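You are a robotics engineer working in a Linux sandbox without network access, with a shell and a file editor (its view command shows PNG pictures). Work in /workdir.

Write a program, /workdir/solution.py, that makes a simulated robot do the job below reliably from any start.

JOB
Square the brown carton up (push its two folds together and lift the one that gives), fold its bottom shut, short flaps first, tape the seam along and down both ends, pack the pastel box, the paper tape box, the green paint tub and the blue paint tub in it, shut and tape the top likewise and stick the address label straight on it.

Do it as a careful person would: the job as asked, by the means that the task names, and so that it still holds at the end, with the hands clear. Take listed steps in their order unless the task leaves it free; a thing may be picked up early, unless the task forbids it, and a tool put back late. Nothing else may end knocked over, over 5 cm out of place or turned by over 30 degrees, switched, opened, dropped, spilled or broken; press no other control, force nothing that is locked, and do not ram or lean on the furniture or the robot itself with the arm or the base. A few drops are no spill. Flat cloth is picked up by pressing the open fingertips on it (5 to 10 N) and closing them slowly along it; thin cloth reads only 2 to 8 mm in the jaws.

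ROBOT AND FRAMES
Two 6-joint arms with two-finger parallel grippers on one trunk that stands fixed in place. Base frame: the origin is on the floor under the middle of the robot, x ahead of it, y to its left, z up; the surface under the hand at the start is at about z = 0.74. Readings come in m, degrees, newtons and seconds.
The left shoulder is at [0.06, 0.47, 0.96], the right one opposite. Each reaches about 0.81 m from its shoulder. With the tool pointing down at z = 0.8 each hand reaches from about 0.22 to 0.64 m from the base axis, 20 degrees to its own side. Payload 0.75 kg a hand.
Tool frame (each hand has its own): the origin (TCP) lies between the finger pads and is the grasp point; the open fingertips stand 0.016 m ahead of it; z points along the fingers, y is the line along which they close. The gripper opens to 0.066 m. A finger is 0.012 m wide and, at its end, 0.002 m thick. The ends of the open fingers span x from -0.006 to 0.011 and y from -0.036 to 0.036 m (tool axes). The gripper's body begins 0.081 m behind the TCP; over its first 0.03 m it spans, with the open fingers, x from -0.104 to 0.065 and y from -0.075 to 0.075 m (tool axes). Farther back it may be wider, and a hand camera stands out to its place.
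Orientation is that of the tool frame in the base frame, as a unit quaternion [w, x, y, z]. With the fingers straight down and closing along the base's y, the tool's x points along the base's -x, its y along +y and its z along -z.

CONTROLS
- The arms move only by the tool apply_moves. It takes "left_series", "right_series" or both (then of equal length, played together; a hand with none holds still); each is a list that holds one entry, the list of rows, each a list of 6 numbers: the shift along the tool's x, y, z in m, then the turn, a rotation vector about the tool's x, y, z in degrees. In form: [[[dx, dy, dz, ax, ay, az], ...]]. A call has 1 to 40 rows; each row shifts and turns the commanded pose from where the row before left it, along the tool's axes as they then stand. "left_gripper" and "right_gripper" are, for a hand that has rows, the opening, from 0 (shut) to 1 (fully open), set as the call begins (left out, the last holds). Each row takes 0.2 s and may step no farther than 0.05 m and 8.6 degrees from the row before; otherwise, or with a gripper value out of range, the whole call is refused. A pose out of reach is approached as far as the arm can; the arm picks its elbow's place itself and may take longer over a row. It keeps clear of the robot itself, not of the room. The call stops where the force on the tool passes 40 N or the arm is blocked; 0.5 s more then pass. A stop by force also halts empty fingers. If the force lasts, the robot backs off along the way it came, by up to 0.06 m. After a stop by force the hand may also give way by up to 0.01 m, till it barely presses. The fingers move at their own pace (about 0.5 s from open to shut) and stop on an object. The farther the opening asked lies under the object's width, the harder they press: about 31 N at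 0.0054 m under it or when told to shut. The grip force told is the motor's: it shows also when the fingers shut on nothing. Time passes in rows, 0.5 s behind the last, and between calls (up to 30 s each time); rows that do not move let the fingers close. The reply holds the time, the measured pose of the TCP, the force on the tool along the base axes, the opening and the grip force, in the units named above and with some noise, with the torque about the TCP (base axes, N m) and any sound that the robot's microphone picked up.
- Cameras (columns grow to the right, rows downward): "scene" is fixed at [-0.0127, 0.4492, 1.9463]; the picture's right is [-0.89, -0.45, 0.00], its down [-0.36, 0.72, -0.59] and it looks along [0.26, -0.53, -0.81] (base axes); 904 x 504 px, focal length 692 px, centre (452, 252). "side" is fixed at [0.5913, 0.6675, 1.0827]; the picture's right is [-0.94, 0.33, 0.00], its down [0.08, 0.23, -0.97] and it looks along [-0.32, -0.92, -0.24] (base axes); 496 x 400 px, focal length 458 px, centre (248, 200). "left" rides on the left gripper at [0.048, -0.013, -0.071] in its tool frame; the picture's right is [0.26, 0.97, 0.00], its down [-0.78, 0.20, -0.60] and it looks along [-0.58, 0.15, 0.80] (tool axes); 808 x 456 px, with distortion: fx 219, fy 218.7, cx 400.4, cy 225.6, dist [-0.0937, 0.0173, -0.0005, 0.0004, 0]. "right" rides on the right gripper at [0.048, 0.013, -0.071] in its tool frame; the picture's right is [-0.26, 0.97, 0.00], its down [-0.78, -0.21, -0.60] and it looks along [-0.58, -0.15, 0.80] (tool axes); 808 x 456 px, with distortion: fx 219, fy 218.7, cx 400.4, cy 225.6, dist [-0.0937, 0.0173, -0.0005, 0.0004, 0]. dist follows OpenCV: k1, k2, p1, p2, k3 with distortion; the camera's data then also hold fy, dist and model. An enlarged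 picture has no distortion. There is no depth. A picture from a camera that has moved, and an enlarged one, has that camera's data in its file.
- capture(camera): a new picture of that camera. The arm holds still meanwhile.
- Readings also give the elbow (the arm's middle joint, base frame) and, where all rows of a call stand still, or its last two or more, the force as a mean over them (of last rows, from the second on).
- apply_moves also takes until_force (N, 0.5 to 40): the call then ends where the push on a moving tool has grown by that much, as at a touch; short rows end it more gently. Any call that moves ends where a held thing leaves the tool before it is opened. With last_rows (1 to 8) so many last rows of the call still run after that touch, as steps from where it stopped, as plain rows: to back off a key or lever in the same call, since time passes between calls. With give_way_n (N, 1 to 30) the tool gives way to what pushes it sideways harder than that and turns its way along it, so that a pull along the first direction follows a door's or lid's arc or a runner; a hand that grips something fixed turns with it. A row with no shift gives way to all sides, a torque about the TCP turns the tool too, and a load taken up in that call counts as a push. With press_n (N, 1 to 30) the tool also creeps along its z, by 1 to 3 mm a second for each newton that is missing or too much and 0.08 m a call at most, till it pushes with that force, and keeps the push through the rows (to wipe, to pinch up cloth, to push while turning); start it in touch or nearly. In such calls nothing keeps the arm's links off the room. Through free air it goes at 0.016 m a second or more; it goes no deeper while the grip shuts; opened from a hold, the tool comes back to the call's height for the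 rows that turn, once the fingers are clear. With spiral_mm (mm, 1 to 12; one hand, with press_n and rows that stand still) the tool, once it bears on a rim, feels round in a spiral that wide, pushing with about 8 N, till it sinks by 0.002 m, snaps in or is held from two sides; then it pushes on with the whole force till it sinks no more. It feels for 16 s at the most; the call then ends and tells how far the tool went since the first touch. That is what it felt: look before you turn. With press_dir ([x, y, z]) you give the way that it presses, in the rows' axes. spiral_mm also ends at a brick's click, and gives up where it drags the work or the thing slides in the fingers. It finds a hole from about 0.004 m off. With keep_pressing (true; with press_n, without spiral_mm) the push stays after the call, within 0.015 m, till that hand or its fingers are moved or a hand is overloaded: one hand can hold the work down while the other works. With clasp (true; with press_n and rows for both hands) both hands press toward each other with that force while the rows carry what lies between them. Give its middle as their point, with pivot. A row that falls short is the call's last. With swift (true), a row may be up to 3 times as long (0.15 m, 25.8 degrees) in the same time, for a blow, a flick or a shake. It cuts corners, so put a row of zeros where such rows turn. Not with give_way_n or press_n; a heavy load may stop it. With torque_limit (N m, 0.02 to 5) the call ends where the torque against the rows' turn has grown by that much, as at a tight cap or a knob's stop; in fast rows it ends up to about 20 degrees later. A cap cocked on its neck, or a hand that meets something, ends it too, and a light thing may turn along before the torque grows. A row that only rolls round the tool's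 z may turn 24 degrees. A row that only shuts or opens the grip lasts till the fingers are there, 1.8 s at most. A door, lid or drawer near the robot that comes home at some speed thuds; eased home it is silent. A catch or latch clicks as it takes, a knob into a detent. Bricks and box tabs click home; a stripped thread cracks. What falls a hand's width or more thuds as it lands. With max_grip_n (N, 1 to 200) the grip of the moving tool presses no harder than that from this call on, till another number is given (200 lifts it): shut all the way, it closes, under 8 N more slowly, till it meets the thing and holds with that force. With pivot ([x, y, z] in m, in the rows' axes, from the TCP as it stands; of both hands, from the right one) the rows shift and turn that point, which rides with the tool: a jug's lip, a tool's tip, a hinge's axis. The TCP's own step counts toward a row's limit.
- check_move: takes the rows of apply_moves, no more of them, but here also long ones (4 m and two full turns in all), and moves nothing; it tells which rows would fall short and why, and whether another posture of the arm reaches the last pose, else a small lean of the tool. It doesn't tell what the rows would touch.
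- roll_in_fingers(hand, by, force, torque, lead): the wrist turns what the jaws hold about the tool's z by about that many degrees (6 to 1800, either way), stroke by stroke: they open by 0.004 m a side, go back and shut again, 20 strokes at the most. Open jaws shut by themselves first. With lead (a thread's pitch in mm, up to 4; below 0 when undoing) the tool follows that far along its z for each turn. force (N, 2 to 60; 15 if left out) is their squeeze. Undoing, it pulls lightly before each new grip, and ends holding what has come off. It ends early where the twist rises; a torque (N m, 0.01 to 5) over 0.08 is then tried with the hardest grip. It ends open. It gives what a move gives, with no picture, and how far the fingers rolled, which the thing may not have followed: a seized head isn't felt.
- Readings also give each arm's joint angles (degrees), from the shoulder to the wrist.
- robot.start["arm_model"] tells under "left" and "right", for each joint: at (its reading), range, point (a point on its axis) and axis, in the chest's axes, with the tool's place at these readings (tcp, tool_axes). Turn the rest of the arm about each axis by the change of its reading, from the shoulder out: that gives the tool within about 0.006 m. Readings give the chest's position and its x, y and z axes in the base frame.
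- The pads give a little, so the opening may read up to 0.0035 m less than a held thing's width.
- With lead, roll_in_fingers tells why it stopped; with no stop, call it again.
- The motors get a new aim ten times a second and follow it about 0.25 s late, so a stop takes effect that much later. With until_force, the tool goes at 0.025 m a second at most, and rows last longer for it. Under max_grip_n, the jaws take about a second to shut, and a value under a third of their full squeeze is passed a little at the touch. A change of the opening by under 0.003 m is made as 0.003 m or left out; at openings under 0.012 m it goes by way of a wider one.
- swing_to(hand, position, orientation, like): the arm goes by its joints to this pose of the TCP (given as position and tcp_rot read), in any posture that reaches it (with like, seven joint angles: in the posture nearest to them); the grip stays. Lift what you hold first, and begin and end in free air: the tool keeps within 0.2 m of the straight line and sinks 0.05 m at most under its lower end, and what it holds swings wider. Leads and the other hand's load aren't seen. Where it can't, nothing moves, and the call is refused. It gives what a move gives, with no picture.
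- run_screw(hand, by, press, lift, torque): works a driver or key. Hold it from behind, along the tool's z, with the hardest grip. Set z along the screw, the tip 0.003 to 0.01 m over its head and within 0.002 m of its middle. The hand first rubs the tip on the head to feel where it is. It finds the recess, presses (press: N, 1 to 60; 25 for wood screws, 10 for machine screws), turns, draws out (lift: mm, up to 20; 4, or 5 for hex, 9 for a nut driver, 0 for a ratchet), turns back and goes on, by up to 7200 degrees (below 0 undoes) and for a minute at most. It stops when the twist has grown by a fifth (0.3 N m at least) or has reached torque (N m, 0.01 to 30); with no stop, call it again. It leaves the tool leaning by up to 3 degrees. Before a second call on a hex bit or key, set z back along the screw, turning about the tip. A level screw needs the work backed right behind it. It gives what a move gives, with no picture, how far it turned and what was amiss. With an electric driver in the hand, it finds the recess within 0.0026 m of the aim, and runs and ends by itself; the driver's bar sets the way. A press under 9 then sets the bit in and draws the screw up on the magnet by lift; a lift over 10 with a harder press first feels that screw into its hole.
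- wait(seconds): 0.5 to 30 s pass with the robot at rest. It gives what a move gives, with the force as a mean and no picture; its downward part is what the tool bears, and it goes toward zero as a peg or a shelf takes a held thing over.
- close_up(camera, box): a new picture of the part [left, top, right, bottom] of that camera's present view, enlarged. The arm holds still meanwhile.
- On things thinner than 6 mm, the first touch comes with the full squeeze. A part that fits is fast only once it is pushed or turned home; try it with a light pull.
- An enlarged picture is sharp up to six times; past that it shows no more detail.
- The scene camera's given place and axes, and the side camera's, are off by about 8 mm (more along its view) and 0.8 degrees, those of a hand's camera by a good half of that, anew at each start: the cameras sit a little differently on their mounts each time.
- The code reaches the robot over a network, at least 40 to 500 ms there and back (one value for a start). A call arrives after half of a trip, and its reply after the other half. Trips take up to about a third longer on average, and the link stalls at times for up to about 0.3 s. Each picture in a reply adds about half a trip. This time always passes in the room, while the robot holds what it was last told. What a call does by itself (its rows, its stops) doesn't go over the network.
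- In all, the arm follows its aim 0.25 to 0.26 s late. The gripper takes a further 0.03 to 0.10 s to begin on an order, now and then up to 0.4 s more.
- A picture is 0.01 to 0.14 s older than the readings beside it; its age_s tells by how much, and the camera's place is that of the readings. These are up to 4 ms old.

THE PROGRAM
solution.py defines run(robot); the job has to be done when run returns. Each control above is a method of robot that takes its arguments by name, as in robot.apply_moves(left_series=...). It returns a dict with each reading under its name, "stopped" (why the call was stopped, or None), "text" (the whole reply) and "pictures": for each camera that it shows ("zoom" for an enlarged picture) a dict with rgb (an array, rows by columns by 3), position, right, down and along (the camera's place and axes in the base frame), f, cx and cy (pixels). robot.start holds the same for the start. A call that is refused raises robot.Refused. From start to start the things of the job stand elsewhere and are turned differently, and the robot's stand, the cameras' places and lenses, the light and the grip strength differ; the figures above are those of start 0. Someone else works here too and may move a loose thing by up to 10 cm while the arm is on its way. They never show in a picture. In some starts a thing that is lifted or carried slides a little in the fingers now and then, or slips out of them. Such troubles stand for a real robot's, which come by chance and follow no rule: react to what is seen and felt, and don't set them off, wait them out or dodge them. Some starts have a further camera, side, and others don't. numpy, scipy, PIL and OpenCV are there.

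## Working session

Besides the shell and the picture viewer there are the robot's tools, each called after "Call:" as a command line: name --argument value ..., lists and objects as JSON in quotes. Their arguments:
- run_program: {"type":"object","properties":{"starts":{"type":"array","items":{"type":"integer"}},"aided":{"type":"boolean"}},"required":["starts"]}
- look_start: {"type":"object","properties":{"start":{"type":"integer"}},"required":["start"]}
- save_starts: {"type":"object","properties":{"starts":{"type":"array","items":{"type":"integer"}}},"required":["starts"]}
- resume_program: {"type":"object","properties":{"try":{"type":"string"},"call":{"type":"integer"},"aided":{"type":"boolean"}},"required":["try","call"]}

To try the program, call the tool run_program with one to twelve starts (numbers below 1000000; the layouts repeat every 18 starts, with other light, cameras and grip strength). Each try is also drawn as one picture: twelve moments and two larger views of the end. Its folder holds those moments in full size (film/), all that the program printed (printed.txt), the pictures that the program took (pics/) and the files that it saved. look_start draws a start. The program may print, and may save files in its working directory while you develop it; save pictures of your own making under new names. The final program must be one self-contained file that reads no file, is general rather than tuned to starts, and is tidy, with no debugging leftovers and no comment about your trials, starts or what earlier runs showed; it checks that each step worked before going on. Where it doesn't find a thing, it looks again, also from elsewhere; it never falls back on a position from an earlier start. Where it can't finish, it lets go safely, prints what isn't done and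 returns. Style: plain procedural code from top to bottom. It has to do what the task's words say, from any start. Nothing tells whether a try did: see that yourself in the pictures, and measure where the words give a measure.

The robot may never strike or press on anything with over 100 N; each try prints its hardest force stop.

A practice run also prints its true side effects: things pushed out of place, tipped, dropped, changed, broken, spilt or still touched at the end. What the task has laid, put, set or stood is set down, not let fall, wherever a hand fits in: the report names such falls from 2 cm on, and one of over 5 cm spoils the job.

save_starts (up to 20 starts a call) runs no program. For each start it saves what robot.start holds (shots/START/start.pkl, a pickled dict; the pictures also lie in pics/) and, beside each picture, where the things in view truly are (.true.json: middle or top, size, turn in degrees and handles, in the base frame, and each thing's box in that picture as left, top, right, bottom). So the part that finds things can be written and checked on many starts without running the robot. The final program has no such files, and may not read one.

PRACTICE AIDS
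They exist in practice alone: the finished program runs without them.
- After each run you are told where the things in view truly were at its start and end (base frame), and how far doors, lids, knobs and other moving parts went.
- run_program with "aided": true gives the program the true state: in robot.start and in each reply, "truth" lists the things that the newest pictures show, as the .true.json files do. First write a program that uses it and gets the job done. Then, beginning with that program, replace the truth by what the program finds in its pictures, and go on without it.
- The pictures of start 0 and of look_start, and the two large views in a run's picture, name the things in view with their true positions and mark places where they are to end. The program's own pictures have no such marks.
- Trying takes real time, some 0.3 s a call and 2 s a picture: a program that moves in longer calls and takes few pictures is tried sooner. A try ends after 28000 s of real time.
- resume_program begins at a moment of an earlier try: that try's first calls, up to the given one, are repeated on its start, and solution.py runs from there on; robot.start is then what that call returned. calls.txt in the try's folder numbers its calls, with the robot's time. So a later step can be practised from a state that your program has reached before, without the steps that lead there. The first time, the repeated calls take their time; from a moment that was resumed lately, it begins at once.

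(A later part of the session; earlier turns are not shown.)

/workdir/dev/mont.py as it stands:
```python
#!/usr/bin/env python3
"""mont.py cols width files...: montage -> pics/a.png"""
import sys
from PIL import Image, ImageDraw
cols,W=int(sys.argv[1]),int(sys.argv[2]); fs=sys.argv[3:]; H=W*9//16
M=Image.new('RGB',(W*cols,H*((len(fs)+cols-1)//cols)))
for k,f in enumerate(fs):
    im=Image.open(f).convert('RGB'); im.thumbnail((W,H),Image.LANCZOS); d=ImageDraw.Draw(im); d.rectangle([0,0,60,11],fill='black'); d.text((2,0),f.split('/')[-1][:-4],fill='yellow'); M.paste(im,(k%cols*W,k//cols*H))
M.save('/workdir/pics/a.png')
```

```bash
cd /workdir && cat src/g_pack.py src/h_run.py dev/dbg.py dev/full.py dev/off.py dev/mk.py dev/final.py dev/s.sh dev/sub.py
```

```text
# ------------------------------------------------------------------ packing

# Each thing's place in the carton: along and across the seam, the height that it stands on, and the hand's tilt.
PACKING = {
    'pastel box': (0.059, 0.016, 0.750, 22),
    'paper tape box': (-0.002, 0.016, 0.7436, 0),
    'green paint tub': (-0.002, 0.040, 0.7736, 0),
    'blue paint tub': (-0.002, -0.008, 0.7736, 0),
}


def lower_in(name):
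    """Set what the right hand holds into the carton. False if it was lost on the way."""
    c, yaw, u, v = frame()
    (_, width, height, _), (along, across, base, tilt) = GOODS[name], PACKING[name]
    R, point = rot(v, -tilt) @ aim(yaw + 90, 10), c + along * u + across * v
    low = base + (height - BITE) * cs(tilt)[0] + width / 2 * cs(tilt)[1]
    at = lambda z: put(V(*point[:2], z), R)
    swing('right', at(0.97))
    go('right', at(low + 0.1))
    settle('right')
    if not holds('right', width):
        release('right', width + 0.008)
        go('right', at(0.97))
        return False
    go('right', at(low + 0.02), step=0.012)
    go('right', at(low), step=0.004)
    release('right', width + 0.008)
    go('right', at(low + 0.02), step=0.007)
    go('right', at(0.97), step=0.015)
    S['seen', name] = V(*point[:2], yaw + 90)
    return True


def pack(name):
    for attempt in range(8):
        rest('left')
        c, _, u, v = frame()
        if not find('right', name, base_of(name), attempt):
            survey([name], attempt + 1)
        elif oblong(*(S['seen', name][:2] - c[:2]) @ np.c_[u, v][:2], 0.2, 0.14) < 0:
            return
        elif base_of(name) == TABLE:
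            park(name)
        else:
            way = 90 + wrap(S['seen', name][2] - 90, 180) if 'box' in name else 90
            if grasp('right', name, aim(way, 10), attempt) and lower_in(name):
                return
    raise Failed('the %s could not be packed' % name)


def pack_all():
    for name in PACKING:
        pack(name)
    S['long'] = find_carton(0, S['long']).min()


# ---------------------------------------------------------------- the label

def take_label():
    """Pinch the end that stands out over the feeder and draw the label off. Gives the hand's axes in the label's."""
    for attempt in range(5):
        rise('left', 1.0, grip=OPEN)
        for _ in range(2):
            x, y, yaw = S['seen', 'address label']
            seen = spot([look_at('left', V(x, y, 0.815) - 0.02 * axes(yaw + 90)[0], 0.13, yaw + 90 - 15 * attempt, 25)], 'address label')
        if not seen:
            survey(['address label'], attempt)
            continue
        x, y, yaw = S['seen', 'address label']
        w = axes(yaw + 90)[0]
        askew = np.clip(-108 - yaw, -20, 12)
        R, end = rot(Z, yaw + 90) @ rot(Y, 22) @ aim(askew, 90, 90), V(x, y, 0.815) - 0.029 * w
        back = -0.04 * axes(yaw + 90 + askew)[0]
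        swing('left', put(end + back + 0.13 * Z, R), grip=0.03)
        go('left', put(end + back + 0.005 * Z, R))
        settle('left')
        go('left', put(end, R), step=0.008)
        go('left', grip=0, hold=3, max_grip_n=200)
        go('left', put(end - 0.03 * w + 0.005 * Z, R), put(end - 0.07 * w + 0.02 * Z, R), step=0.005)
        go('left', put(end - 0.08 * w + 0.15 * Z, R), step=0.015)
        left_over = match([picture('left')], 'address label', TABLE, V(x, y) - 0.03, V(x, y) + 0.03, [yaw], 0.002)[0]
        if left_over < TOPS['address label'][4] or S['gap', 'left'] > 0.0002:
            return rot(Y, 35) @ aim(askew, 90, 90)
    raise Failed('the address label could not be taken')


def dab(point, R):
    """Press a fingertip on the lid. The push comes with a last short move, or the joints' friction would swallow it."""
    go('right', put(point + 0.012 * Z, R, LOW))
    go('right', put(point + 0.001 * Z, R, LOW), step=0.004)
    S['push', 'right'] = -7 * Z
    go('right', put(point - 0.003 * Z, R, LOW), step=0.002, hold=1)


def ease_off():
    S['push', 'right'] = 0 * Z
    shift('right', 0.015 * Z, step=0.008)


def lay_label(middle, yaw, held):
    """Lay the label's free end on the lid, hold that down, let go and press the rest."""
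    u, v = axes(yaw)
    R, press = rot(Z, yaw) @ held, rot(v, 12) @ aim(yaw + 90, 15)
    at = lambda up, back=0.0: put(middle + (0.049 - back - np.sqrt(0.074 ** 2 - (1.05 * up) ** 2)) * u + up * Z, R)
    swing('left', (at(0.052)[0] + 0.05 * Z, R))
    go('left', (at(0.052)[0] + 0.012 * Z, R))
    settle('left')
    go('left', *[at(up) for up in (0.05, 0.042, 0.035, 0.028)], step=0.004)
    swing('right', put(middle + 0.033 * u + 0.08 * Z, press, LOW), grip=0)
    settle('right')
    dab(middle + 0.033 * u, press)
    ease_off()
    dab(middle + 0.02 * u, press)
    go('left', grip=0.008, hold=2)
    go('left', at(0.032, 0.03), step=0.005)
    go('left', (at(0.032, 0.06)[0] + 0.06 * Z, R), (at(0.032, 0.08)[0] + 0.1 * (Z + v), R))
    ease_off()
    for along in (0.005, -0.01, -0.024, -0.037):
        dab(middle + along * u, press)
        ease_off()
    rest('right')


def stick_label():
    """Stick the label on the lid beside the seam. Should it stay on the finger, pinch it and lay it again."""
    rest('right')
    held = take_label()
    for _ in range(3):
        find_carton(95, 90, ('right',))
        c, yaw, u, v = frame()
        middle = c + LID * Z + 0.032 * v
        lay_label(middle, yaw, held)
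        S['seen', 'stuck label'] = V(*middle[:2], yaw)
        views = ((yaw + 60, 0), (yaw + 90, 20), (yaw + 30, 15))
        if any(spot([look_at('right', middle, 0.15, *view)], 'stuck label', middle[2], 0.025) for view in views):
            if abs(wrap(S['seen', 'stuck label'][2] - yaw, 180)) > 8:
                raise Failed('the label sits askew')
            return
        go('left', grip=0, hold=3)
    raise Failed('the label is not seen on the lid')
# ------------------------------------------------------------------ the job

STEPS = [
    ('look the table over', get_ready),
    ('set the goods aside', clear_table),
    ('square the carton up', square_up),
    ('stand it bottom up', stand_up),
    ('fold the bottom shut', fold_shut),
    ('tape the bottom', tape_seam),
    ('turn the carton over', flip),
    ('open its top wide', splay),
    ('pack the goods', pack_all),
    ('fold the top shut', fold_shut),
    ('tape the top', tape_seam),
    ('stick the label on', stick_label),
]


def let_go():
    """Put back whatever is held and take the hands away."""
    S['push', 'left'] = S['push', 'right'] = 0 * Z
    if S['load', 'right']:
        rise('right', 1.2)
        lay_gun()
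    if S['taken']:
        move({h: [drawn_in(h, V(*p[:2], goal(h)[0][2]), R), (p, R)] for h, (p, R) in S['taken'].items()}, step=0.01)
    set_jaws(OPEN)
    rest('right', 'left')


def run(robot):
    begin(robot)
    for k, (_, step) in enumerate(STEPS):
        try:
            step()
        except (Failed, robot.Refused) as reason:
            print('Stopped, as %s. Not done: %s.' % (reason, '; '.join(name for name, _ in STEPS[k:])))
            break
    try:
        let_go()
    except (Failed, robot.Refused) as reason:
        print('The hands are not clear, as %s.' % reason)

# ---- development only
import pickle,base64,zlib,builtins,time
def log(*a):
    with open('log.txt','a') as f: f.write(' '.join(str(x) for x in a)+'\n')
def ints(v): return ','.join('%d'%round(x) for x in v)
_call=call; _begin=begin; _send=send
def call(name,**k):
    r=_call(name,**k); S['n']=S.get('n',0)+1; S['t']=r.get('time_s',S.get('t',0))
    if r.get('truth'):
        S['truth']={t['name']:t for t in r['truth']}
    ex=[l[:110] for l in r['text'].split('\n') if (l.startswith('heard') and not (S.get('mute') and set(l[6:].replace(',',' ').split())<={'rip'})) or 'out of reach' in l or 'would meet' in l]
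    if r.get('stopped') or ex: log('%4d >>'%S['n'],name,(r.get('stopped') or '')[:100],*ex)
    return r
def begin(robot):
    if RESUME:
        S.update(pickle.loads(zlib.decompress(base64.b64decode(RESUME[min(RESUME,key=lambda t:abs(t-robot.start.get('time_s',0)))])))); S['robot']=robot
        for h in HANDS: S.setdefault(('push',h),np.zeros(3))
        if ('order','left') in S: return
        old=dict(S); _begin(robot); S.update({k:old[k] for k in old if k in('n','truth','boxyaw') or k[0]=='cam'})
        S['offset','left']=V(-1.2,-0.2,-0.2,2.6,1.8,-4.2); S['offset','right']=V(-0.9,0.5,-0.3,2.3,0.3,-3.0)
        wait(0.5); relax(*HANDS); return
    _begin(robot)
    S['truth']={t['name']:t for t in robot.start.get('truth',[])}
    for c in ('scene','side'):
        if c in robot.start['pictures']: S['cam',c]={k:v for k,v in robot.start['pictures'][c].items() if k!='rgb'}
def show(tag='',hs=HANDS):
    for h in ([hs] if isinstance(hs,str) else hs):
        log('%4d %s %s %s lag %s F %s g %.1f q %s'%(S['n'],tag,h[0],ints(S['at',h][0]*1000),ints(lag(h)*1000),ints(S['force',h]),S['gap',h]*1000,ints(joints(h))))
def mark(name):
    pickle.dump({k:v for k,v in S.items() if k!='robot'},open('ck_%s.pkl'%name,'wb')); log('MARK',name,S['n'],'t %d'%S.get('t',0))
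def _project(pic,P):
    d=np.array(P)-pic['position']; return pic['f']*(d@pic['right'])/(d@pic['along'])+pic['cx'],pic['f']*(d@pic['down'])/(d@pic['along'])+pic['cy']
def peek(cam,P=None,size=0.3):
    if P is None: return call('capture',camera=cam)
    c=S['cam',cam]; u,v=_project(c,P); d=np.linalg.norm(np.array(P)-c['position']); s=c['f']*size/d/2
    H,W=int(c['cy']*2),int(c['cx']*2); sx=s*W/H
    return call('close_up',camera=cam,box=[int(max(0,u-sx)),int(max(0,v-s)),int(min(W,u+sx)),int(min(H,v+s))])
def now(n): return S['truth'].get('brown carton '+n,{}).get('now')
def true_shear():
    for n in ('left wall','right wall'):
        if now(n) is not None: return now(n)
    return 180-now('back wall') if now('back wall') is not None else -1
def true_box():
    T=S['truth']; g=lambda n:V(*T['brown carton'+n]['centre']) if 'brown carton'+n in T else None
    yaw=T['brown carton']['yaw'] if 'brown carton' in T else S.get('boxyaw',0); S['boxyaw']=yaw
    l,r,f,b=g(' left wall'),g(' right wall'),g(''),g(' back wall')
    if l is not None and r is not None: return (l+r)/2,heading(r-l)
    if f is not None and b is not None: return (f+b)/2,yaw
    return None,yaw
def tell(tag=''):
    if not S.get('truth'): return
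    c,yaw=true_box(); T=S['truth']; o=[]
    for e,m in (('bottom','B'),('top','T')):
        o.append(m+' '+' '.join('%s%s'%(s[0],'?' if now(s+' '+e+' flap') is None else '%d'%round(now(s+' '+e+' flap'))) for s in ('left','right','front','back')))
    log('       B',tag,'?' if c is None else ints(c*1000),'yaw %.0f'%yaw,'tilt',T.get('brown carton',{}).get('tilt'),'lw %.1f'%true_shear(),'|',' | '.join(o))
def tell_of(*keys):
    for n,t in S.get('truth',{}).items():
        if any(k in n for k in keys) and 'centre' in t: log('       T',n,ints(V(*t['centre'])*1000),'yaw',t.get('yaw'),'tilt',t.get('tilt'),t.get('foot_top_z'))
TRUE={'tape gun':'blue tape gun','flat carton':'brown carton'}
_match=match
def match(pics,name,base,low,high,yaws,cell):
    r=_match(pics,name,base,low,high,yaws,cell); t=S.get('truth',{}).get(TRUE.get(name,name))
    if (cell<0.002 or high[0]-low[0]>0.3) and not (S.get('mute') and r[0]>1.5*TOPS[name][4] and name!='tape gun'):
        log('%4d   match'%S['n'],name,'%.2f'%r[0],ints(r[1]*V(1000,1000,1)),'' if not t else 'err '+ints(np.r_[1000*(r[1][:2]-t['centre'][:2]),wrap(r[1][2]-t['yaw'],180)*(len(yaws)>1)]))
    return r
_fit=fit
def fit(pics,model,x,spread,kind,reaches):
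    r=_fit(pics,model,x,spread,kind,reaches); S['fit']=r
    if len(x)<20 and not S.get('quiet'): log('%4d   fit'%S['n'],'%.2f'%r[1],ints(r[0][:2]*1000),' '.join('%.1f'%a for a in r[0][2:]))
    S['lastfit']=None; LAST[:]=[pics,model(r[0]),kind]
    return r
LAST=[]
def overlay(tag):
    pics,parts,kind=LAST; ims=[]
    for p in pics[:4]:
        im=np.clip(p['rgb'],0,255).astype(np.uint8).copy(); im[p['free']==0]//=2
        pts=project(p,np.vstack([k[0] for k in parts])); w,at,out,n=edges(p,parts,kind,3)
        lo,hi=np.clip(pts.min(0)-20,0,im.shape[1::-1]).astype(int),np.clip(pts.max(0)+20,0,im.shape[1::-1]).astype(int)
        if (hi-lo).min()<10: continue
        k=min(400/(hi-lo)[0],290/(hi-lo)[1]); im=cv2.resize(im[lo[1]:hi[1],lo[0]:hi[0]],None,fx=k,fy=k)
        for a in (pts-lo+0.5)*k: cv2.circle(im,(int(a[0]),int(a[1])),0,(0,0,255),-1)
        for a in (at-lo+0.5)*k: cv2.circle(im,(int(a[0]),int(a[1])),1,(255,0,0),-1)
        ims.append(np.pad(im[:290,:400],((0,290-min(290,im.shape[0])),(0,400-min(400,im.shape[1])),(0,0))))
    if ims: cv2.imwrite('fit_%04d_%s.png'%(S['n'],tag),np.hstack(ims)[...,::-1])
def traced(*names):
    for n in names:
        def make(n,f):
            def g(*a,**k):
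                r=f(*a,**k); log('%4d'%S['n'],n,*[x if isinstance(x,str) else np.round(x,3).tolist() for x in a if not isinstance(x,(dict,list,tuple))],'->',r if not isinstance(r,(tuple,np.ndarray)) else [x if isinstance(x,str) else np.round(x,3).tolist() for x in r]); return r
            return g
        globals()[n]=make(n,globals()[n])
def guarded(f):
    def run(robot):
        import traceback
        try: f(robot)
        except Exception: log(traceback.format_exc()[-600:])
        log('END call',S.get('n'),'t %d'%S.get('t',0))
    return run
def inhand():
    p,Rt=S['at','right']; t=S['truth'].get('blue tape gun')
    if t: log('       gun in tool',ints(Rt.T@(V(*t['centre'])-p)*1000),'tilt',t['tilt'],t['foot_top_z'])
def after(name,f):
    g=globals()[name]
    def w(*a,**k):
        r=g(*a,**k); f(r,*a); return r
    globals()[name]=w
def ends(tag):
    c,yaw,u,v=frame(); top=c+LID*Z; ims=[]; rise('right',1.0)
    for s in(1,-1):
        R=aim(yaw+(90 if s<0 else 0),0,(180 if s>0 else -90)); p=top+s*0.15*u+0.02*Z
        R=aim(yaw+40,10,140) if s>0 else aim(yaw+60,0,60)
        swing('right',drawn_in('right',p+0.1*Z,R),grip=OPEN); go('right',drawn_in('right',p,R)); pic=picture('right'); rise('right',1.0)
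        a,b=np.meshgrid(np.arange(-0.08,0.08,0.0005),np.arange(-0.01,0.11,0.0005))
        im=np.clip(cv2.remap(pic['rgb'],np.float32(project(pic,top+s*0.1036*u+a[...,None]*v-b[...,None]*Z)),None,cv2.INTER_LINEAR)*1.3,0,255).astype(np.uint8)
        for k in range(11): cv2.line(im,(0,20+20*k),(30 if k%5 else 60,20+20*k),(255,0,0),1)
        ims.append(im)
    R=aim(yaw+90,10,0); swing('right',drawn_in('right',top+0.1*Z+0.03*v,R)); pic=picture('right')
    a,b=np.meshgrid(np.arange(-0.12,0.12,0.000667),np.arange(-0.08,0.08,0.000667))
    ims.append(np.clip(cv2.remap(pic['rgb'],np.float32(project(pic,top+a[...,None]*u-b[...,None]*v)),None,cv2.INTER_LINEAR),0,255).astype(np.uint8)[:240])
    cv2.imwrite('ends_%s.png'%tag,np.hstack(ims)[...,::-1])
def true_roller():
    t=S['truth'].get('blue tape gun'); c,_=true_box(); p,R=S['at','right']; _,yaw,u,v=frame(); F=np.c_[u,v,Z]
    if c is not None: S['tb']=c
    if not t or 'handles' not in t or 'tb' not in S: return ''
    G=R@aim(0,S['hang'][1],180).T; ct=V(*t['centre']); d=G.T@(ct-t['handles'][0])
    pry=np.degrees(np.arctan2(d[1],d[0])-np.arctan2(0.016,0.0935)); sw=np.degrees(np.arctan2(d[2],d[0]))
    return 'true %s pry %.0f sw %.0f box %s'%(ints(F.T@(ct+G@rot(Z,pry)@rot(Y,-sw)@ROLLER-S['tb']-LID*Z)*1000),pry,sw,ints((F.T@(S['tb']-frame()[0]))[:2]*1000))
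def trace_roll():
    g=roll
    def w(*way):
        r=g(*way); log('%4d    roll'%S['n'],ints(V(*way[-1])*V(1000,1000,1)),''.join(x[0].upper() for x in r) or '-','lag',ints(rot(Z,-frame()[1])@lag('right')*1000),'g %.1f'%(S['gap','right']*1000),true_roller()); return r
    globals()['roll']=w
def lab(tag):
    t=S['truth'].get('address label'); p,R=S['at','left']; c,yaw,u,v=frame()
    if t: log('%4d   label'%S['n'],tag,ints(V(*t['centre'])*1000),'yaw',t['yaw'],'tilt',t['tilt'],t.get('foot_top_z'),'in tool',ints(R.T@(V(*t['centre'])-p)*1000),'on box',ints(rot(Z,-yaw)@(V(*t['centre'])-c)*1000),'%.0f'%wrap(t['yaw']-yaw+90,180),'gap %.2f'%(S['gap','left']*1000),'lag',ints(lag('left')*1000))

def inbox(name):
    c,yaw,u,v=frame(); t=S['truth'].get(name); old=S['seen',name]
    if t: log('       in box',name,ints(rot(Z,-yaw)@(V(*t['centre'])-V(*c[:2],TABLE))*1000),'yaw %d'%wrap(t['yaw']-yaw-90,180),'tilt',t['tilt'])
traced('see_carton','lay_tape','see_hang','fold_long','find_lying')
def loud(name,bad):
    g=globals()[name]
    def w(*a,**k):
        r=g(*a,**k)
        if bad(r): log('%4d'%S['n'],'!!',name,[x for x in a if isinstance(x,(str,int))],r); tell_of(*[x for x in a if isinstance(x,str) and len(x)>6]) if any(isinstance(x,str) and len(x)>6 for x in a) else 0
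        return r
    globals()[name]=w
for _n in('grasp','find','lower_in','find_gun'): loud(_n,lambda r:not r)
_w=wait
def wait(t):
    _w(t)
    if t==20 and S['gap','left']<0.03 and S['gap','left']>0.008: log('       pinch',*['%s g %.1f lag %s'%(h[0],S['gap',h]*1000,ints(lag(h)*1000)) for h in HANDS])
after('fold_short',lambda r:tell('short'))
after('fold_long',lambda r,*a:tell('long'))
after('push_folds',lambda r,*a:tell('pushed'))
after('lay_tape',lambda r:(tell('taped'),inhand()))
after('lay_gun',lambda r:tell_of('gun'))
after('lower_in',lambda r,n:inbox(n))
after('take_label',lambda r:lab('off'))
after('see_hang',lambda r,*a:(overlay('g') if not r else 0,log('        hang',ints(S['hang'][0]*1000),'%.1f'%S['hang'][1])))
trace_roll()
after('see_carton',lambda r,*a:overlay('c') if S['fit'][1]<0.56 else 0)
_pf=push_folds; _mv=move
def push_folds(c,yaw,*a):
    global move
    def move(w,**k):
        r=_mv(w,**k)
        if np.linalg.norm(S['push','left'])>0.1 or k.get('step')==0.003: log('%4d    push %.0f'%(S['n'],np.linalg.norm(S['push','left'])),*['%s z %d lag %s F %s'%(h[0],S['at',h][0][2]*1000,ints(lag(h)*1000),ints(S['force',h])) for h in HANDS])
        return r
    _pf(c,yaw,*a); move=_mv
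def staged(k,f):
    def g():
        if k<S.get('step',0): return
        log('==',k,STEPS[k][0]); f(); S['step']=k+1
        if k>1: tell()
        mark('%d'%(k+1))
        if k in(5,8,11): peek('scene',frame()[0],0.22)
    return g
STEPS=[(n,staged(k,globals()[f.__name__])) for k,(n,f) in enumerate(STEPS)]
_b2=begin
def begin(robot): _b2(robot); S['mute']=True; S.setdefault('taken',{})
def print(*a): builtins.print(*a); log(*a)
_run=run
@guarded
def run(robot):
    _run(robot)
    if 'level' in S: lab('end'); tell_of('paint','pastel','paper')
exec(open('/workdir/dev/kin1.py').read())
import pickle,json,glob
from PIL import Image
def raw(f):
    d=json.load(open(f[:-4]+'.json')); d['rgb']=np.array(Image.open(f).convert('RGB')); return d
def load(f,gap=OPEN):
    d=raw(f); name=f[:-4].split('_')[-1]
    if name in HANDS:
        s=SIDE[name]; M=np.c_[V(0.26*s,0.97,0),V(-0.78,0.205*s,-0.6),V(-0.58,0.15*s,0.8)]; U,_,W=np.linalg.svd(M); M=U@W
        U,_,W=np.linalg.svd(np.c_[d['right'],d['down'],d['along']]@M.T); R=U@W
        p=np.array(d['position'])-R@V(0.048,-0.013*s,-0.071); off=S['offset',name]; S['offset',name]=np.zeros(6)
        L=LIMITS.copy(); LIMITS[:,0]-=10; LIMITS[:,1]+=10; q=ik(name,p,R)
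        LIMITS[:]=L; S['offset',name]=off; S['read',name]=q; S['gap',name]=gap
    return prepare(name,d)
def state(run,ck): S.update(pickle.load(open('/workdir/runs/%s/ck_%s.pkl'%(run,ck),'rb')))
_s=open('/workdir/dev/dbg.py').read(); exec(_s[_s.index('LAST=[]'):_s.index('def traced')])
#!/usr/bin/env python3
"""mk.py exp [run ck]...: solution.py = src/*.py + dev/dbg.py + dev/exp.py; several states may be embedded"""
import sys,pickle,base64,zlib,glob
res={}
for r,ck in zip(sys.argv[2::2],sys.argv[3::2]):
    run=glob.glob('/workdir/runs/%s*'%(r if '_' in r else r.zfill(3)+'_'))[0]
    raw=open(run+'/ck_%s.pkl'%ck,'rb').read(); st=pickle.loads(raw); res[st['t']]=base64.b64encode(zlib.compress(raw)).decode()
    print('resume try',run.split('/')[-1],'call',st['n'],'t',st['t'])
src='RESUME=%r\n'%res+'\n\n'.join(open(f).read() for f in sorted(glob.glob('/workdir/src/*.py')))+open('/workdir/dev/dbg.py').read()+open('/workdir/dev/%s.py'%sys.argv[1]).read()
compile(src,'s','exec')
open('/workdir/solution.py','w').write(src)
#!/usr/bin/env python3
"""solution.py = src/*.py alone"""
import glob
src='\n\n'.join(open(f).read() for f in sorted(glob.glob('/workdir/src/*.py')))
compile(src,'s','exec'); open('/workdir/solution.py','w').write(src)
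print(len(src.split('\n')),'lines; longest',max(map(len,src.split('\n'))))
#!/bin/bash
python3 /workdir/dev/sum.py $1 | sed 's/Not done.*//' | grep -v "END call" | sed 's/\[[0-9]*@[0-9]*\] *//g; s/~[0-9]* *//g; s/>> apply_moves stopped in //; s/the force on the tool passed its limit.*/F40/; s/.*label end.*on box/ label/; s/ gap [0-9].*//; s/\. //g' | tr '\n' ' ' | sed 's/#####/\n/g' | cut -c1-900; echo
def sub(f,*pairs):
    s=open(f).read()
    for a,b in pairs:
        assert s.count(a)==1,(f,a,s.count(a)); s=s.replace(a,b)
    open(f,'w').write(s)
```

```bash
cd /workdir && sed -n 40,125p runs/098_start121/log.txt | cut -c1-170; ls runs/098_start124 runs/098_start124/pics | head -50; cat dev/kin1.py | head -20; df -h /workdir | tail -1
```

```text
== 4 fold the bottom shut
 207 >> apply_moves stopped in row 1 (right hand): the held thing left the tool; the commanded pose is now the measured 
       pinch l g 12.2 lag 1,3,1 r g 12.5 lag 2,-1,1
       B short 304,-142,861 yaw -88 tilt 90 lw 89.3 | B l97 r97 f0 b0 | T l0 r0 f? b?
 219   fit 0.86 303,-142 -88.7 89.4 -3.3 3.0
 219 see_carton 95 0 -> [-3.333, 3.018]
 232   fit 0.88 311,-121 -15.4 86.9 0.0 -2.1
 232 see_carton 95 0 -> [0.045, -2.143]
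 240 fold_long 0 -> True
       B long 311,-123,861 yaw -15 tilt 90 lw 87.6 | B l97 r96 f53 b53 | T l? r? f0 b1
 245   fit 0.78 310,-122 -15.1 87.4 55.6 55.3
 245 see_carton 95 52 -> [55.62, 55.263]
       B  311,-123,861 yaw -15 tilt 90 lw 87.6 | B l97 r96 f53 b53 | T l0 r? f0 b?
MARK 5 245 t 630
== 5 tape the bottom
 247   match tape gun 0.68 373,-514,-5 err -1,1,1
 255   fit 0.83 -60,-16 -0.0 50.7
 255 see_hang -> True
        hang -60,-15,-7 50.7
 258   fit 0.83 310,-124 -15.8 88.3 56.1 54.6
 258 see_carton 95 52 -> [56.099, 54.6]
 269    roll 130,-45,110 - lag 0,-1,3 g 21.6 true 133,-9,-45 pry 0 sw -0 box 0,5
 270   fit 0.70 -61,-16 -0.0 50.2
 270 see_hang -> True
        hang -61,-15,-6 50.2
 271    roll 130,-45,110 - lag 2,-2,-2 g 21.6 true 137,-8,-51 pry 1 sw -1 box 0,5
 273    roll 90,-31,110 R lag 8,-5,-1 g 21.8 true 116,-10,-43 pry 3 sw -1 box 0,6
 274    roll 90,-13,110 R lag 7,-5,1 g 22.1 true 115,-10,-23 pry 3 sw -1 box 0,6
 275    roll 90,3,110 R lag 7,-5,1 g 22.1 true 115,-10,-7 pry 3 sw -1 box 0,6
 276    roll 94,26,95 - lag 0,0,-2 g 21.8 true 104,-6,20 pry 3 sw -1 box 0,6
 277   fit 0.54 -60,-18 -0.0 51.5
 277 see_hang -> True
        hang -60,-15,-9 51.5
 278    roll 94,26,95 - lag -2,-1,2 g 21.8 true 104,-8,23 pry 3 sw 0 box 0,6
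 283    roll 67,12,87 RR lag -1,0,1 g 21.6 true 71,-10,11 pry 1 sw 1 box 0,6
 284    roll 40,12,82 RR lag -1,-1,1 g 21.6 true 45,-8,12 pry 1 sw 1 box 0,6
 292    roll 12,12,78 R lag 0,0,1 g 21.6 true 18,-6,11 pry 1 sw 1 box 0,4
 293    roll -16,12,73 RR lag 0,-2,1 g 21.6 true -11,-9,11 pry 1 sw 1 box 0,4
 294    roll -44,12,67 RR lag 0,-2,0 g 21.6 true -40,-8,12 pry 1 sw 0 box 0,4
 295    roll -72,12,58 R lag 0,-3,-1 g 21.6 true -64,-10,12 pry 1 sw 1 box 0,3
 296    roll -100,11,50 RR lag -1,-2,-1 g 21.6 true -95,-7,12 pry 1 sw 0 box 0,2
 297    roll -112,10,48 - lag -1,-3,-5 g 21.6 true -112,-11,4 pry 1 sw 1 box 0,2
 298    roll -135,-14,36 - lag -1,-2,-3 g 21.6 true -135,-8,-18 pry 1 sw 0 box 0,2
 299   fit 0.39 -70,-16 -0.0 51.2
 299 see_hang -> True
        hang -70,-15,-9 51.2
 300    roll -135,-14,36 - lag -2,-2,-1 g 21.6 true -143,-7,-10 pry 1 sw 0 box 0,2
 303    roll -106,-19,36 - lag -1,0,0 g 21.6 true -115,-4,-16 pry -0 sw 1 box 0,2
 304    roll -102,-16,36 - lag -4,0,0 g 21.6 true -114,-1,-14 pry -1 sw -0 box 0,2
 305    roll -98,-13,36 R lag -5,-1,0 g 21.8 true -115,-5,-15 pry -2 sw 1 box 0,2
 306    roll -96,-38,36 R lag -5,-2,1 g 21.8 true -115,-4,-40 pry -2 sw 0 box 0,2
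 307 >> apply_moves  heard: snap
 307    roll -96,-38,44 S lag -5,-1,0 g 22.1 true -114,-3,-38 pry -2 sw 1 box 0,2
 308    roll -150,-33,44 - lag 0,-1,2 g 22.1 true -161,-5,-29 pry -2 sw 1 box 0,2
 312 lay_tape -> True
       B taped 311,-122,861 yaw -15 tilt 90 lw 87.3 | B l97 r97 f90 b90 | T l? r? f? b1
       gun in tool 47,-16,43 tilt 90 [0.984, 1.315]
 314 >> apply_moves stopped in row 7 (right hand): the held thing left the tool; the commanded pose is now the measured 
 318 >> apply_moves  right hand out of reach, approached as far as the arm can: row 17 (row 17: the arm would meet the robot's body
       T blue tape gun 371,-594,769 yaw 29.0 tilt 0 [0.74, 0.798]
 328   fit 0.54 309,-122 -14.7 86.9 81.9 102.3
 328 see_carton 95 90 -> [81.906, 102.297]
       B  311,-122,861 yaw -15 tilt 90 lw 87.3 | B l97 r97 f90 b90 | T l0 r? f0 b1
MARK 6 328 t 839
== 6 turn the carton over
 349   fit 0.86 307,-127 -0.5 92.9 1.8 4.2
 349 see_carton 0 0 -> [1.842, 4.2]
       B  308,-128,792 yaw 180 tilt 90 lw 87.2 | B l? r96 f90 b90 | T l0 r0 f0 b1
MARK 7 349 t 900
== 7 open its top wide
 368   fit 0.80 342,-129 -26.9 93.2 -46.8 -48.4
 368 see_carton 0 -47 -> [-46.826, -48.38]
       B  344,-130,792 yaw 153 tilt 90 lw 87.2 | B l? r94 f90 b? | T l0 r0 f-48 b-47
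MARK 8 368 t 962
== 8 pack the goods
 372   match pastel box 0.21 14,40,98 err -6,0,8
       in box pastel box 63,17,17 yaw 0 tilt 0
       in box paper tape box -1,17,19 yaw 0 tilt 0
       in box green paint tub -1,40,54 yaw -46 tilt 0
       in box blue paint tub -2,-8,54 yaw 64 tilt 0
 453   fit 0.78 342,-129 -27.0 93.3 -47.1 -48.3
 453 see_carton 0 -48.38 -> [-47.083, -48.321]
       B  344,-130,792 yaw 153 tilt 90 lw 87.2 | B l? r94 f90 b? | T l0 r0 f-48 b-47
MARK 9 453 t 1132
== 9 fold the top shut
 464 >> apply_moves stopped in row 1 (left hand): the held thing left the tool; the commanded pose is now the measured o
runs/098_start124:
calls.txt
ck_1.pkl
film
film.png
log.txt
pics
printed.txt
solution.py

runs/098_start124/pics:
000_left.json
000_left.png
000_right.json
000_right.png
000_scene.json
000_scene.png
000_side.json
000_side.png
007_scene.json
007_scene.png
010_right.json
010_right.png
013_right.json
013_right.png
016_right.json
016_right.png
019_right.json
019_right.png
021_right.json
021_right.png
024_right.json
024_right.png
029_left.json
029_left.png
032_left.json
032_left.png
035_left.json
035_left.png
038_left.json
038_left.png
041_left.json
041_left.png
043_left.json
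043_left.png
052_scene.json
052_scene.png
054_right.json
054_right.png
057_right.json
import glob
for _f in sorted(glob.glob('/workdir/src/*.py')): exec(compile(open(_f).read(),_f,'exec'))
for _h in HANDS: S['offset',_h],S['trim',_h],S['load',_h],S['mount',_h]=np.zeros(6),np.zeros(6),0.0,np.zeros(6)
for _h in HANDS: S['push',_h]=np.zeros(3)
np.set_printoptions(suppress=True,linewidth=200)
def ints(v): return 'None' if v is None else ','.join('%d'%round(x) for x in v)
/dev/vda        252G  6.0G   76G   8% /
```

```bash
cd /workdir && sed -n 308,322p runs/098_start121/calls.txt | cut -c1-260; ls runs/098_start121/film; grep -n "held thing left" runs/09[1258]_start*/log.txt | cut -c1-110 | awk -F'stopped in' '{print $1 $2}' | head -90
```

```text
308 790.6 s apply_moves
309 793.2 s apply_moves
310 796.3 s apply_moves
311 798.1 s apply_moves
312 802.2 s apply_moves
313 810.6 s apply_moves
314 812.9 s apply_moves
315 814.0 s wait
316 814.9 s swing_to
317 815.7 s swing_to
318 819.8 s apply_moves
319 820.9 s wait
320 821.8 s swing_to
321 823.6 s apply_moves
322 825.6 s apply_moves
00_0s.png
01_49s.png
02_111s.png
03_179s.png
04_286s.png
05_420s.png
06_582s.png
07_663s.png
08_820s.png
09_951s.png
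10_1133s.png
11_1302s.png
runs/091_start55/log.txt:52: 297 >> apply_moves  row 2 (right hand): the held thing left the tool; t
runs/091_start55/log.txt:136: 712 >> apply_moves  row 6 (left hand): the held thing left the tool; t
runs/091_start55/log.txt:137: 718 >> apply_moves  row 2 (right hand): the held thing left the tool; 
runs/091_start58/log.txt:29: 198 >> apply_moves  row 4 (left hand): the held thing left the tool; th
runs/091_start58/log.txt:30: 202 >> apply_moves  row 4 (right hand): the held thing left the tool; t
runs/091_start58/log.txt:78: 425 >> apply_moves  row 2 (left hand): the held thing left the tool; th
runs/091_start58/log.txt:79: 430 >> apply_moves  row 1 (right hand): the held thing left the tool; t
runs/091_start61/log.txt:34: 205 >> apply_moves  row 6 (left hand): the held thing left the tool; th
runs/091_start61/log.txt:35: 209 >> apply_moves  row 4 (right hand): the held thing left the tool; t
runs/091_start61/log.txt:83: 447 >> apply_moves  row 2 (right hand): the held thing left the tool; t
runs/091_start61/log.txt:84: 451 >> apply_moves  row 6 (left hand): the held thing left the tool; th
runs/091_start61/log.txt:85: 453 >> swing_to stopped (left hand): the held thing left the tool; the commanded 
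runs/091_start61/log.txt:86: 456 >> apply_moves  row 1 (left hand): the held thing left the tool; th
runs/091_start62/log.txt:30: 211 >> apply_moves  row 3 (right hand): the held thing left the tool; t
runs/091_start62/log.txt:31: 216 >> apply_moves  row 1 (left hand): the held thing left the tool; th
runs/091_start62/log.txt:79: 455 >> apply_moves  row 6 (left hand): the held thing left the tool; th
runs/091_start62/log.txt:80: 460 >> apply_moves  row 2 (left hand): the held thing left the tool; th
runs/091_start62/log.txt:81: 465 >> apply_moves  row 2 (left hand): the held thing left the tool; th
runs/091_start63/log.txt:30: 208 >> apply_moves  row 2 (left hand): the held thing left the tool; th
runs/091_start63/log.txt:31: 213 >> apply_moves  row 1 (left hand): the held thing left the tool; th
runs/091_start63/log.txt:79: 445 >> apply_moves  row 2 (right hand): the held thing left the tool; t
runs/091_start63/log.txt:80: 448 >> swing_to stopped (left hand): the held thing left the tool; the commanded 
runs/091_start63/log.txt:81: 450 >> apply_moves  row 2 (left hand): the held thing left the tool; th
runs/091_start64/log.txt:34: 222 >> apply_moves  row 1 (left hand): the held thing left the tool; th
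runs/091_start64/log.txt:83: 458 >> apply_moves  row 6 (left hand): the held thing left the tool; th
runs/091_start64/log.txt:84: 462 >> apply_moves  row 4 (right hand): the held thing left the tool; t
runs/091_start64/log.txt:85: 467 >> apply_moves  row 2 (right hand): the held thing left the tool; t
runs/091_start65/log.txt:28: 208 >> apply_moves  row 2 (left hand): the held thing left the tool; th
runs/091_start65/log.txt:29: 213 >> apply_moves  row 1 (right hand): the held thing left the tool; t
runs/091_start65/log.txt:78: 448 >> apply_moves  row 2 (left hand): the held thing left the tool; th
runs/091_start65/log.txt:79: 452 >> apply_moves  row 1 (right hand): the held thing left the tool; t
runs/091_start65/log.txt:80: 457 >> apply_moves  row 1 (right hand): the held thing left the tool; t
runs/091_start66/log.txt:34: 255 >> apply_moves  row 1 (right hand): the held thing left the tool; t
runs/091_start66/log.txt:84: 511 >> apply_moves  row 6 (right hand): the held thing left the tool; t
runs/091_start66/log.txt:85: 515 >> apply_moves  row 4 (left hand): the held thing left the tool; th
runs/091_start66/log.txt:86: 519 >> apply_moves  row 5 (left hand): the held thing left the tool; th
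runs/091_start70/log.txt:7:  80 >> apply_moves  row 4 (left hand): the held thing left the tool; the
runs/091_start70/log.txt:10: 138 >> apply_moves  row 8 (right hand): the held thing left the tool; t
runs/091_start70/log.txt:41: 272 >> apply_moves  row 1 (left hand): the held thing left the tool; th
runs/091_start70/log.txt:90: 508 >> apply_moves  row 4 (left hand): the held thing left the tool; th
runs/091_start70/log.txt:91: 512 >> apply_moves  row 4 (left hand): the held thing left the tool; th
runs/091_start70/log.txt:92: 518 >> apply_moves  row 1 (right hand): the held thing left the tool; t
runs/091_start71/log.txt:35: 219 >> apply_moves  row 3 (right hand): the held thing left the tool; t
runs/091_start71/log.txt:36: 223 >> apply_moves  row 4 (left hand): the held thing left the tool; th
runs/091_start71/log.txt:84: 468 >> apply_moves  row 1 (left hand): the held thing left the tool; th
runs/092_start36/log.txt:68: 255 >> apply_moves  row 2 (right hand): the held thing left the tool; t
runs/092_start36/log.txt:69: 260 >> apply_moves  row 3 (left hand): the held thing left the tool; th
runs/092_start36/log.txt:94: 356 >> apply_moves  row 8 (right hand): the held thing left the tool; t
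runs/092_start36/log.txt:120: 492 >> apply_moves  row 2 (left hand): the held thing left the tool; t
runs/092_start36/log.txt:121: 498 >> apply_moves  row 2 (left hand): the held thing left the tool; t
runs/092_start38/log.txt:45: 232 >> apply_moves  row 2 (right hand): the held thing left the tool; t
runs/092_start38/log.txt:46: 236 >> apply_moves  row 6 (right hand): the held thing left the tool; t
runs/092_start38/log.txt:94: 475 >> apply_moves  row 1 (right hand): the held thing left the tool; t
runs/092_start39/log.txt:7:  73 >> apply_moves  row 8 (left hand): the held thing left the tool; the
runs/092_start39/log.txt:41: 216 >> apply_moves  row 4 (left hand): the held thing left the tool; th
runs/092_start39/log.txt:42: 220 >> apply_moves  row 4 (left hand): the held thing left the tool; th
runs/092_start39/log.txt:43: 225 >> apply_moves  row 2 (left hand): the held thing left the tool; th
runs/092_start39/log.txt:91: 461 >> apply_moves  row 1 (left hand): the held thing left the tool; th
runs/092_start48/log.txt:41: 242 >> apply_moves  row 2 (right hand): the held thing left the tool; t
runs/092_start48/log.txt:42: 246 >> apply_moves  row 1 (left hand): the held thing left the tool; th
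runs/092_start48/log.txt:91: 479 >> apply_moves  row 2 (right hand): the held thing left the tool; t
runs/092_start48/log.txt:92: 483 >> apply_moves  row 4 (left hand): the held thing left the tool; th
runs/092_start57/log.txt:42: 220 >> apply_moves  row 2 (left hand): the held thing left the tool; th
runs/092_start57/log.txt:43: 225 >> apply_moves  row 2 (right hand): the held thing left the tool; t
runs/092_start57/log.txt:92: 472 >> apply_moves  row 1 (right hand): the held thing left the tool; t
runs/092_start57/log.txt:93: 477 >> apply_moves  row 1 (left hand): the held thing left the tool; th
runs/092_start58/log.txt:37: 194 >> apply_moves  row 4 (right hand): the held thing left the tool; t
runs/092_start58/log.txt:38: 198 >> apply_moves  row 4 (left hand): the held thing left the tool; th
runs/092_start58/log.txt:39: 203 >> apply_moves  row 2 (right hand): the held thing left the tool; t
runs/092_start58/log.txt:87: 419 >> apply_moves  row 1 (right hand): the held thing left the tool; t
runs/092_start61/log.txt:52: 233 >> apply_moves  row 1 (left hand): the held thing left the tool; th
runs/092_start61/log.txt:100: 470 >> apply_moves  row 4 (right hand): the held thing left the tool; 
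runs/092_start61/log.txt:101: 474 >> apply_moves  row 6 (left hand): the held thing left the tool; t
runs/092_start61/log.txt:102: 478 >> apply_moves  row 5 (left hand): the held thing left the tool; t
runs/092_start61/log.txt:103: 483 >> apply_moves  row 2 (right hand): the held thing left the tool; 
runs/092_start69/log.txt:10:  62 >> apply_moves  row 8 (left hand): the held thing left the tool; th
runs/092_start69/log.txt:54: 332 >> apply_moves  row 2 (left hand): the held thing left the tool; th
runs/092_start69/log.txt:55: 337 >> apply_moves  row 1 (right hand): the held thing left the tool; t
runs/092_start69/log.txt:103: 569 >> apply_moves  row 3 (left hand): the held thing left the tool; t
runs/092_start69/log.txt:104: 574 >> apply_moves  row 3 (right hand): the held thing left the tool; 
runs/092_start69/log.txt:105: 579 >> apply_moves  row 1 (right hand): the held thing left the tool; 
runs/092_start70/log.txt:37: 214 >> apply_moves  row 2 (left hand): the held thing left the tool; th
runs/092_start70/log.txt:86: 453 >> apply_moves  row 1 (left hand): the held thing left the tool; th
runs/092_start87/log.txt:9: 123 >> apply_moves  row 8 (left hand): the held thing left the tool; the
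runs/092_start87/log.txt:51: 297 >> apply_moves  row 1 (left hand): the held thing left the tool; th
runs/092_start87/log.txt:52: 302 >> apply_moves  row 1 (right hand): the held thing left the tool; t
runs/092_start87/log.txt:101: 532 >> apply_moves  row 2 (right hand): the held thing left the tool; 
runs/092_start87/log.txt:102: 535 >> swing_to stopped (right hand): the held thing left the tool; the commande
runs/095_start36/log.txt:69: 251 >> apply_moves  row 3 (right hand): the held thing left the tool; t
runs/095_start36/log.txt:70: 256 >> apply_moves  row 1 (left hand): the held thing left the tool; th
```

```bash
cd /workdir && grep -H "T blue tape gun\|gun in tool" runs/09[58]_start*/log.txt | sed 's/runs\///; s/\/log.txt: */ /; s/T blue tape gun//; s/gun in tool/it/; s/tilt.*//' | awk '{k=$1; $1=""; a[k]=a[k] $0} END{for(k in a) print k, a[k]}' | sort; grep -H -m1 "match tape gun" runs/09[58]_start*/log.txt | sed 's/runs\///; s/\/log.txt: */ /'
```

```text
095_start36  it 41,-17,50 462,-601,769 yaw 19.0 it 42,-15,50 460,-604,769 yaw 19.0
095_start38  it 45,-15,48 443,-518,769 yaw 9.0 it 43,-15,47 441,-516,769 yaw 10.0
095_start44  it 47,-11,50 412,-494,769 yaw 8.0 it 43,-12,52 410,-495,769 yaw 9.0
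095_start48  it 49,-9,41 380,-505,769 yaw 2.0 it 48,-9,39 377,-504,769 yaw 4.0
095_start55  it 46,-13,49 372,-470,769 yaw 23.0 it 44,-14,47 371,-471,769 yaw 25.0
095_start57  it 44,-17,56 444,-444,769 yaw 8.0 453,-492,769 yaw 20.0 it 50,-16,47 438,-444,769 yaw 9.0
095_start65  it 41,-10,50 377,-599,769 yaw 11.0 it 40,-10,54 371,-600,769 yaw 12.0
095_start66  387,-524,769 yaw 1.0 it 48,-10,39 381,-503,769 yaw 1.0 it 49,-9,38 380,-502,769 yaw 3.0
095_start71  it 50,-14,43 465,-581,769 yaw 9.0 it 49,-13,44 465,-580,769 yaw 11.0
095_start87  it 50,-7,39 392,-522,769 yaw 15.0 it 50,-8,44 388,-522,769 yaw 15.0
098_start108  it 38,-16,51 465,-602,769 yaw 19.0 it 37,-16,46 466,-596,769 yaw 19.0
098_start110  it 43,-14,48 447,-521,769 yaw 9.0 it 45,-14,44 447,-518,769 yaw 10.0
098_start112  it 47,-16,52 403,-570,769 yaw 12.0 it 41,-16,53 399,-567,769 yaw 13.0
098_start113  it 41,-15,45 409,-497,769 yaw 21.0 it 43,-13,50 404,-497,769 yaw 22.0
098_start114  it 44,-12,45 420,-511,769 yaw 8.0 it 43,-12,47 420,-510,769 yaw 10.0
098_start115  it 45,-15,55 440,-495,769 yaw 5.0 it 45,-14,47 436,-494,769 yaw 7.0
098_start117  472,-493,769 yaw 16.0 it 47,-16,52 466,-489,769 yaw 18.0 468,-496,769 yaw 17.0 it 44,-11,53 468,-488,769 yaw 18.0 it 45,-15,58 471,-488,769 yaw 19.0 it 46,-11,51 467,-493,769 yaw 19.0
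098_start121  it 47,-16,43 371,-594,769 yaw 29.0
098_start122  it 50,-16,44 431,-556,769 yaw 14.0 it 46,-15,49 433,-558,769 yaw 14.0
098_start123  it 51,-9,36 397,-518,769 yaw 16.0 it 47,-9,43 394,-519,769 yaw 18.0
095_start36 39   match tape gun 0.55 458,-602,15 err -9,-2,-4
095_start38 39   match tape gun 0.31 446,-518,5 err -1,2,-2
095_start44 39   match tape gun 0.61 410,-498,5 err -1,-4,-1
095_start48 39   match tape gun 0.51 398,-482,-10 err 7,1,1
095_start55 39   match tape gun 0.53 374,-470,20 err 0,0,-3
095_start57 39   match tape gun 0.29 442,-442,5 err -4,-1,0
095_start65 40   match tape gun 0.49 370,-610,5 err -8,-7,-5
095_start66 39   match tape gun 0.51 398,-482,-10 err 7,1,1
095_start71 39   match tape gun 0.54 462,-582,5 err 0,-2,-3
095_start87 40   match tape gun 0.51 414,-518,10 err 12,3,-5
098_start108 40   match tape gun 0.44 458,-606,15 err -10,-6,-4
098_start110 39   match tape gun 0.57 450,-518,5 err 3,2,-2
098_start112 39   match tape gun 0.51 402,-570,5 err -4,1,-5
098_start113 40   match tape gun 0.56 406,-502,15 err -3,-5,-4
098_start114 39   match tape gun 0.64 422,-514,5 err 2,-1,-1
098_start115 39   match tape gun 0.55 434,-494,5 err -3,0,1
098_start117 39   match tape gun 0.53 466,-490,15 err -5,-4,-2
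098_start118 39   match tape gun 0.49 438,-466,5 err -4,-2,1
098_start121 39   match tape gun 0.52 370,-514,-10 err -4,1,-4
098_start122 40   match tape gun 0.50 446,-546,10 err 7,5,-2
098_start123 40   match tape gun 0.64 414,-518,15 err 12,3,0
098_start124 40   match tape gun 0.25 378,-530,-10 err 32,14,-8
```

```bash
cd /workdir && rm -f pics/a.png; ls runs/098_start121/pics | grep -E "^(3[0-3][0-9]).*png" | tr '\n' ' '; python3 dev/mont.py 2 700 runs/098_start121/film/08_820s.png runs/098_start121/film/09_951s.png; cat runs/098_start121/printed.txt; sed -n 125,160p runs/098_start121/log.txt | cut -c1-170
```

```text
300_left.png 301_scene.png 313_right.png 321_right.png Stopped, as the right arm is held up on its way to [ 0.322 -0.637  0.816]. Not done: tape the top; stick the label on.
 464 >> apply_moves stopped in row 1 (left hand): the held thing left the tool; the commanded pose is now the measured o
 469 >> apply_moves stopped in row 1 (right hand): the held thing left the tool; the commanded pose is now the measured 
       pinch l g 12.7 lag 0,2,3 r g 10.9 lag 1,-1,2
       B short 342,-130,792 yaw 152 tilt 90 lw 87.3 | B l90 r94 f? b? | T l100 r99 f-47 b-47
 481   fit 0.79 341,-130 -28.6 93.3 -47.2 -48.2
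 481 see_carton 95 -48.321 -> [-47.198, -48.225]
 490 fold_long -48.321 -> True
       B long 344,-130,792 yaw 152 tilt 90 lw 87.2 | B l? r? f90 b90 | T l100 r99 f52 b53
 495   fit 0.85 342,-130 -28.9 93.2 54.0 55.8
 495 see_carton 95 52 -> [54.011, 55.829]
       B  344,-130,792 yaw 152 tilt 90 lw 87.2 | B l? r94 f90 b? | T l100 r99 f52 b53
MARK 10 495 t 1257
== 10 tape the top
 498   match tape gun 0.62 368,-592,28 err -3,2,-1
 500   match tape gun 0.66 370,-593,29 err -1,1,0
 501 >> apply_moves stopped in row 2 (right hand): the force on the tool passed its limit at 40 N (the readings are from
 505 >> apply_moves stopped in row 7 (right hand): the force on the tool passed its limit at 40 N (the readings are from
 509 >> apply_moves stopped in row 6 (right hand): the force on the tool passed its limit at 40 N (the readings are from
Stopped, as the right arm is held up on its way to [ 0.322 -0.637  0.816]. Not done: tape the top; stick the label on.
 517   label end 488,72,815 yaw -109.0 tilt 0 [0.814, 0.816] in tool -278,-204,233 on box 30,247,23 10 gap 66.00 lag -3,-1,-2
       T pastel box 404,-145,757 yaw 62.0 tilt 0 [0.747, 0.767]
       T paper tape box 349,-114,759 yaw 61.0 tilt 0 [0.744, 0.774]
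       T green paint tub 358,-94,794 yaw 15.0 tilt 0 [0.773, 0.815]
       T blue paint tub 335,-136,794 yaw -54.0 tilt 0 [0.774, 0.815]
END call 517 t 1301
```

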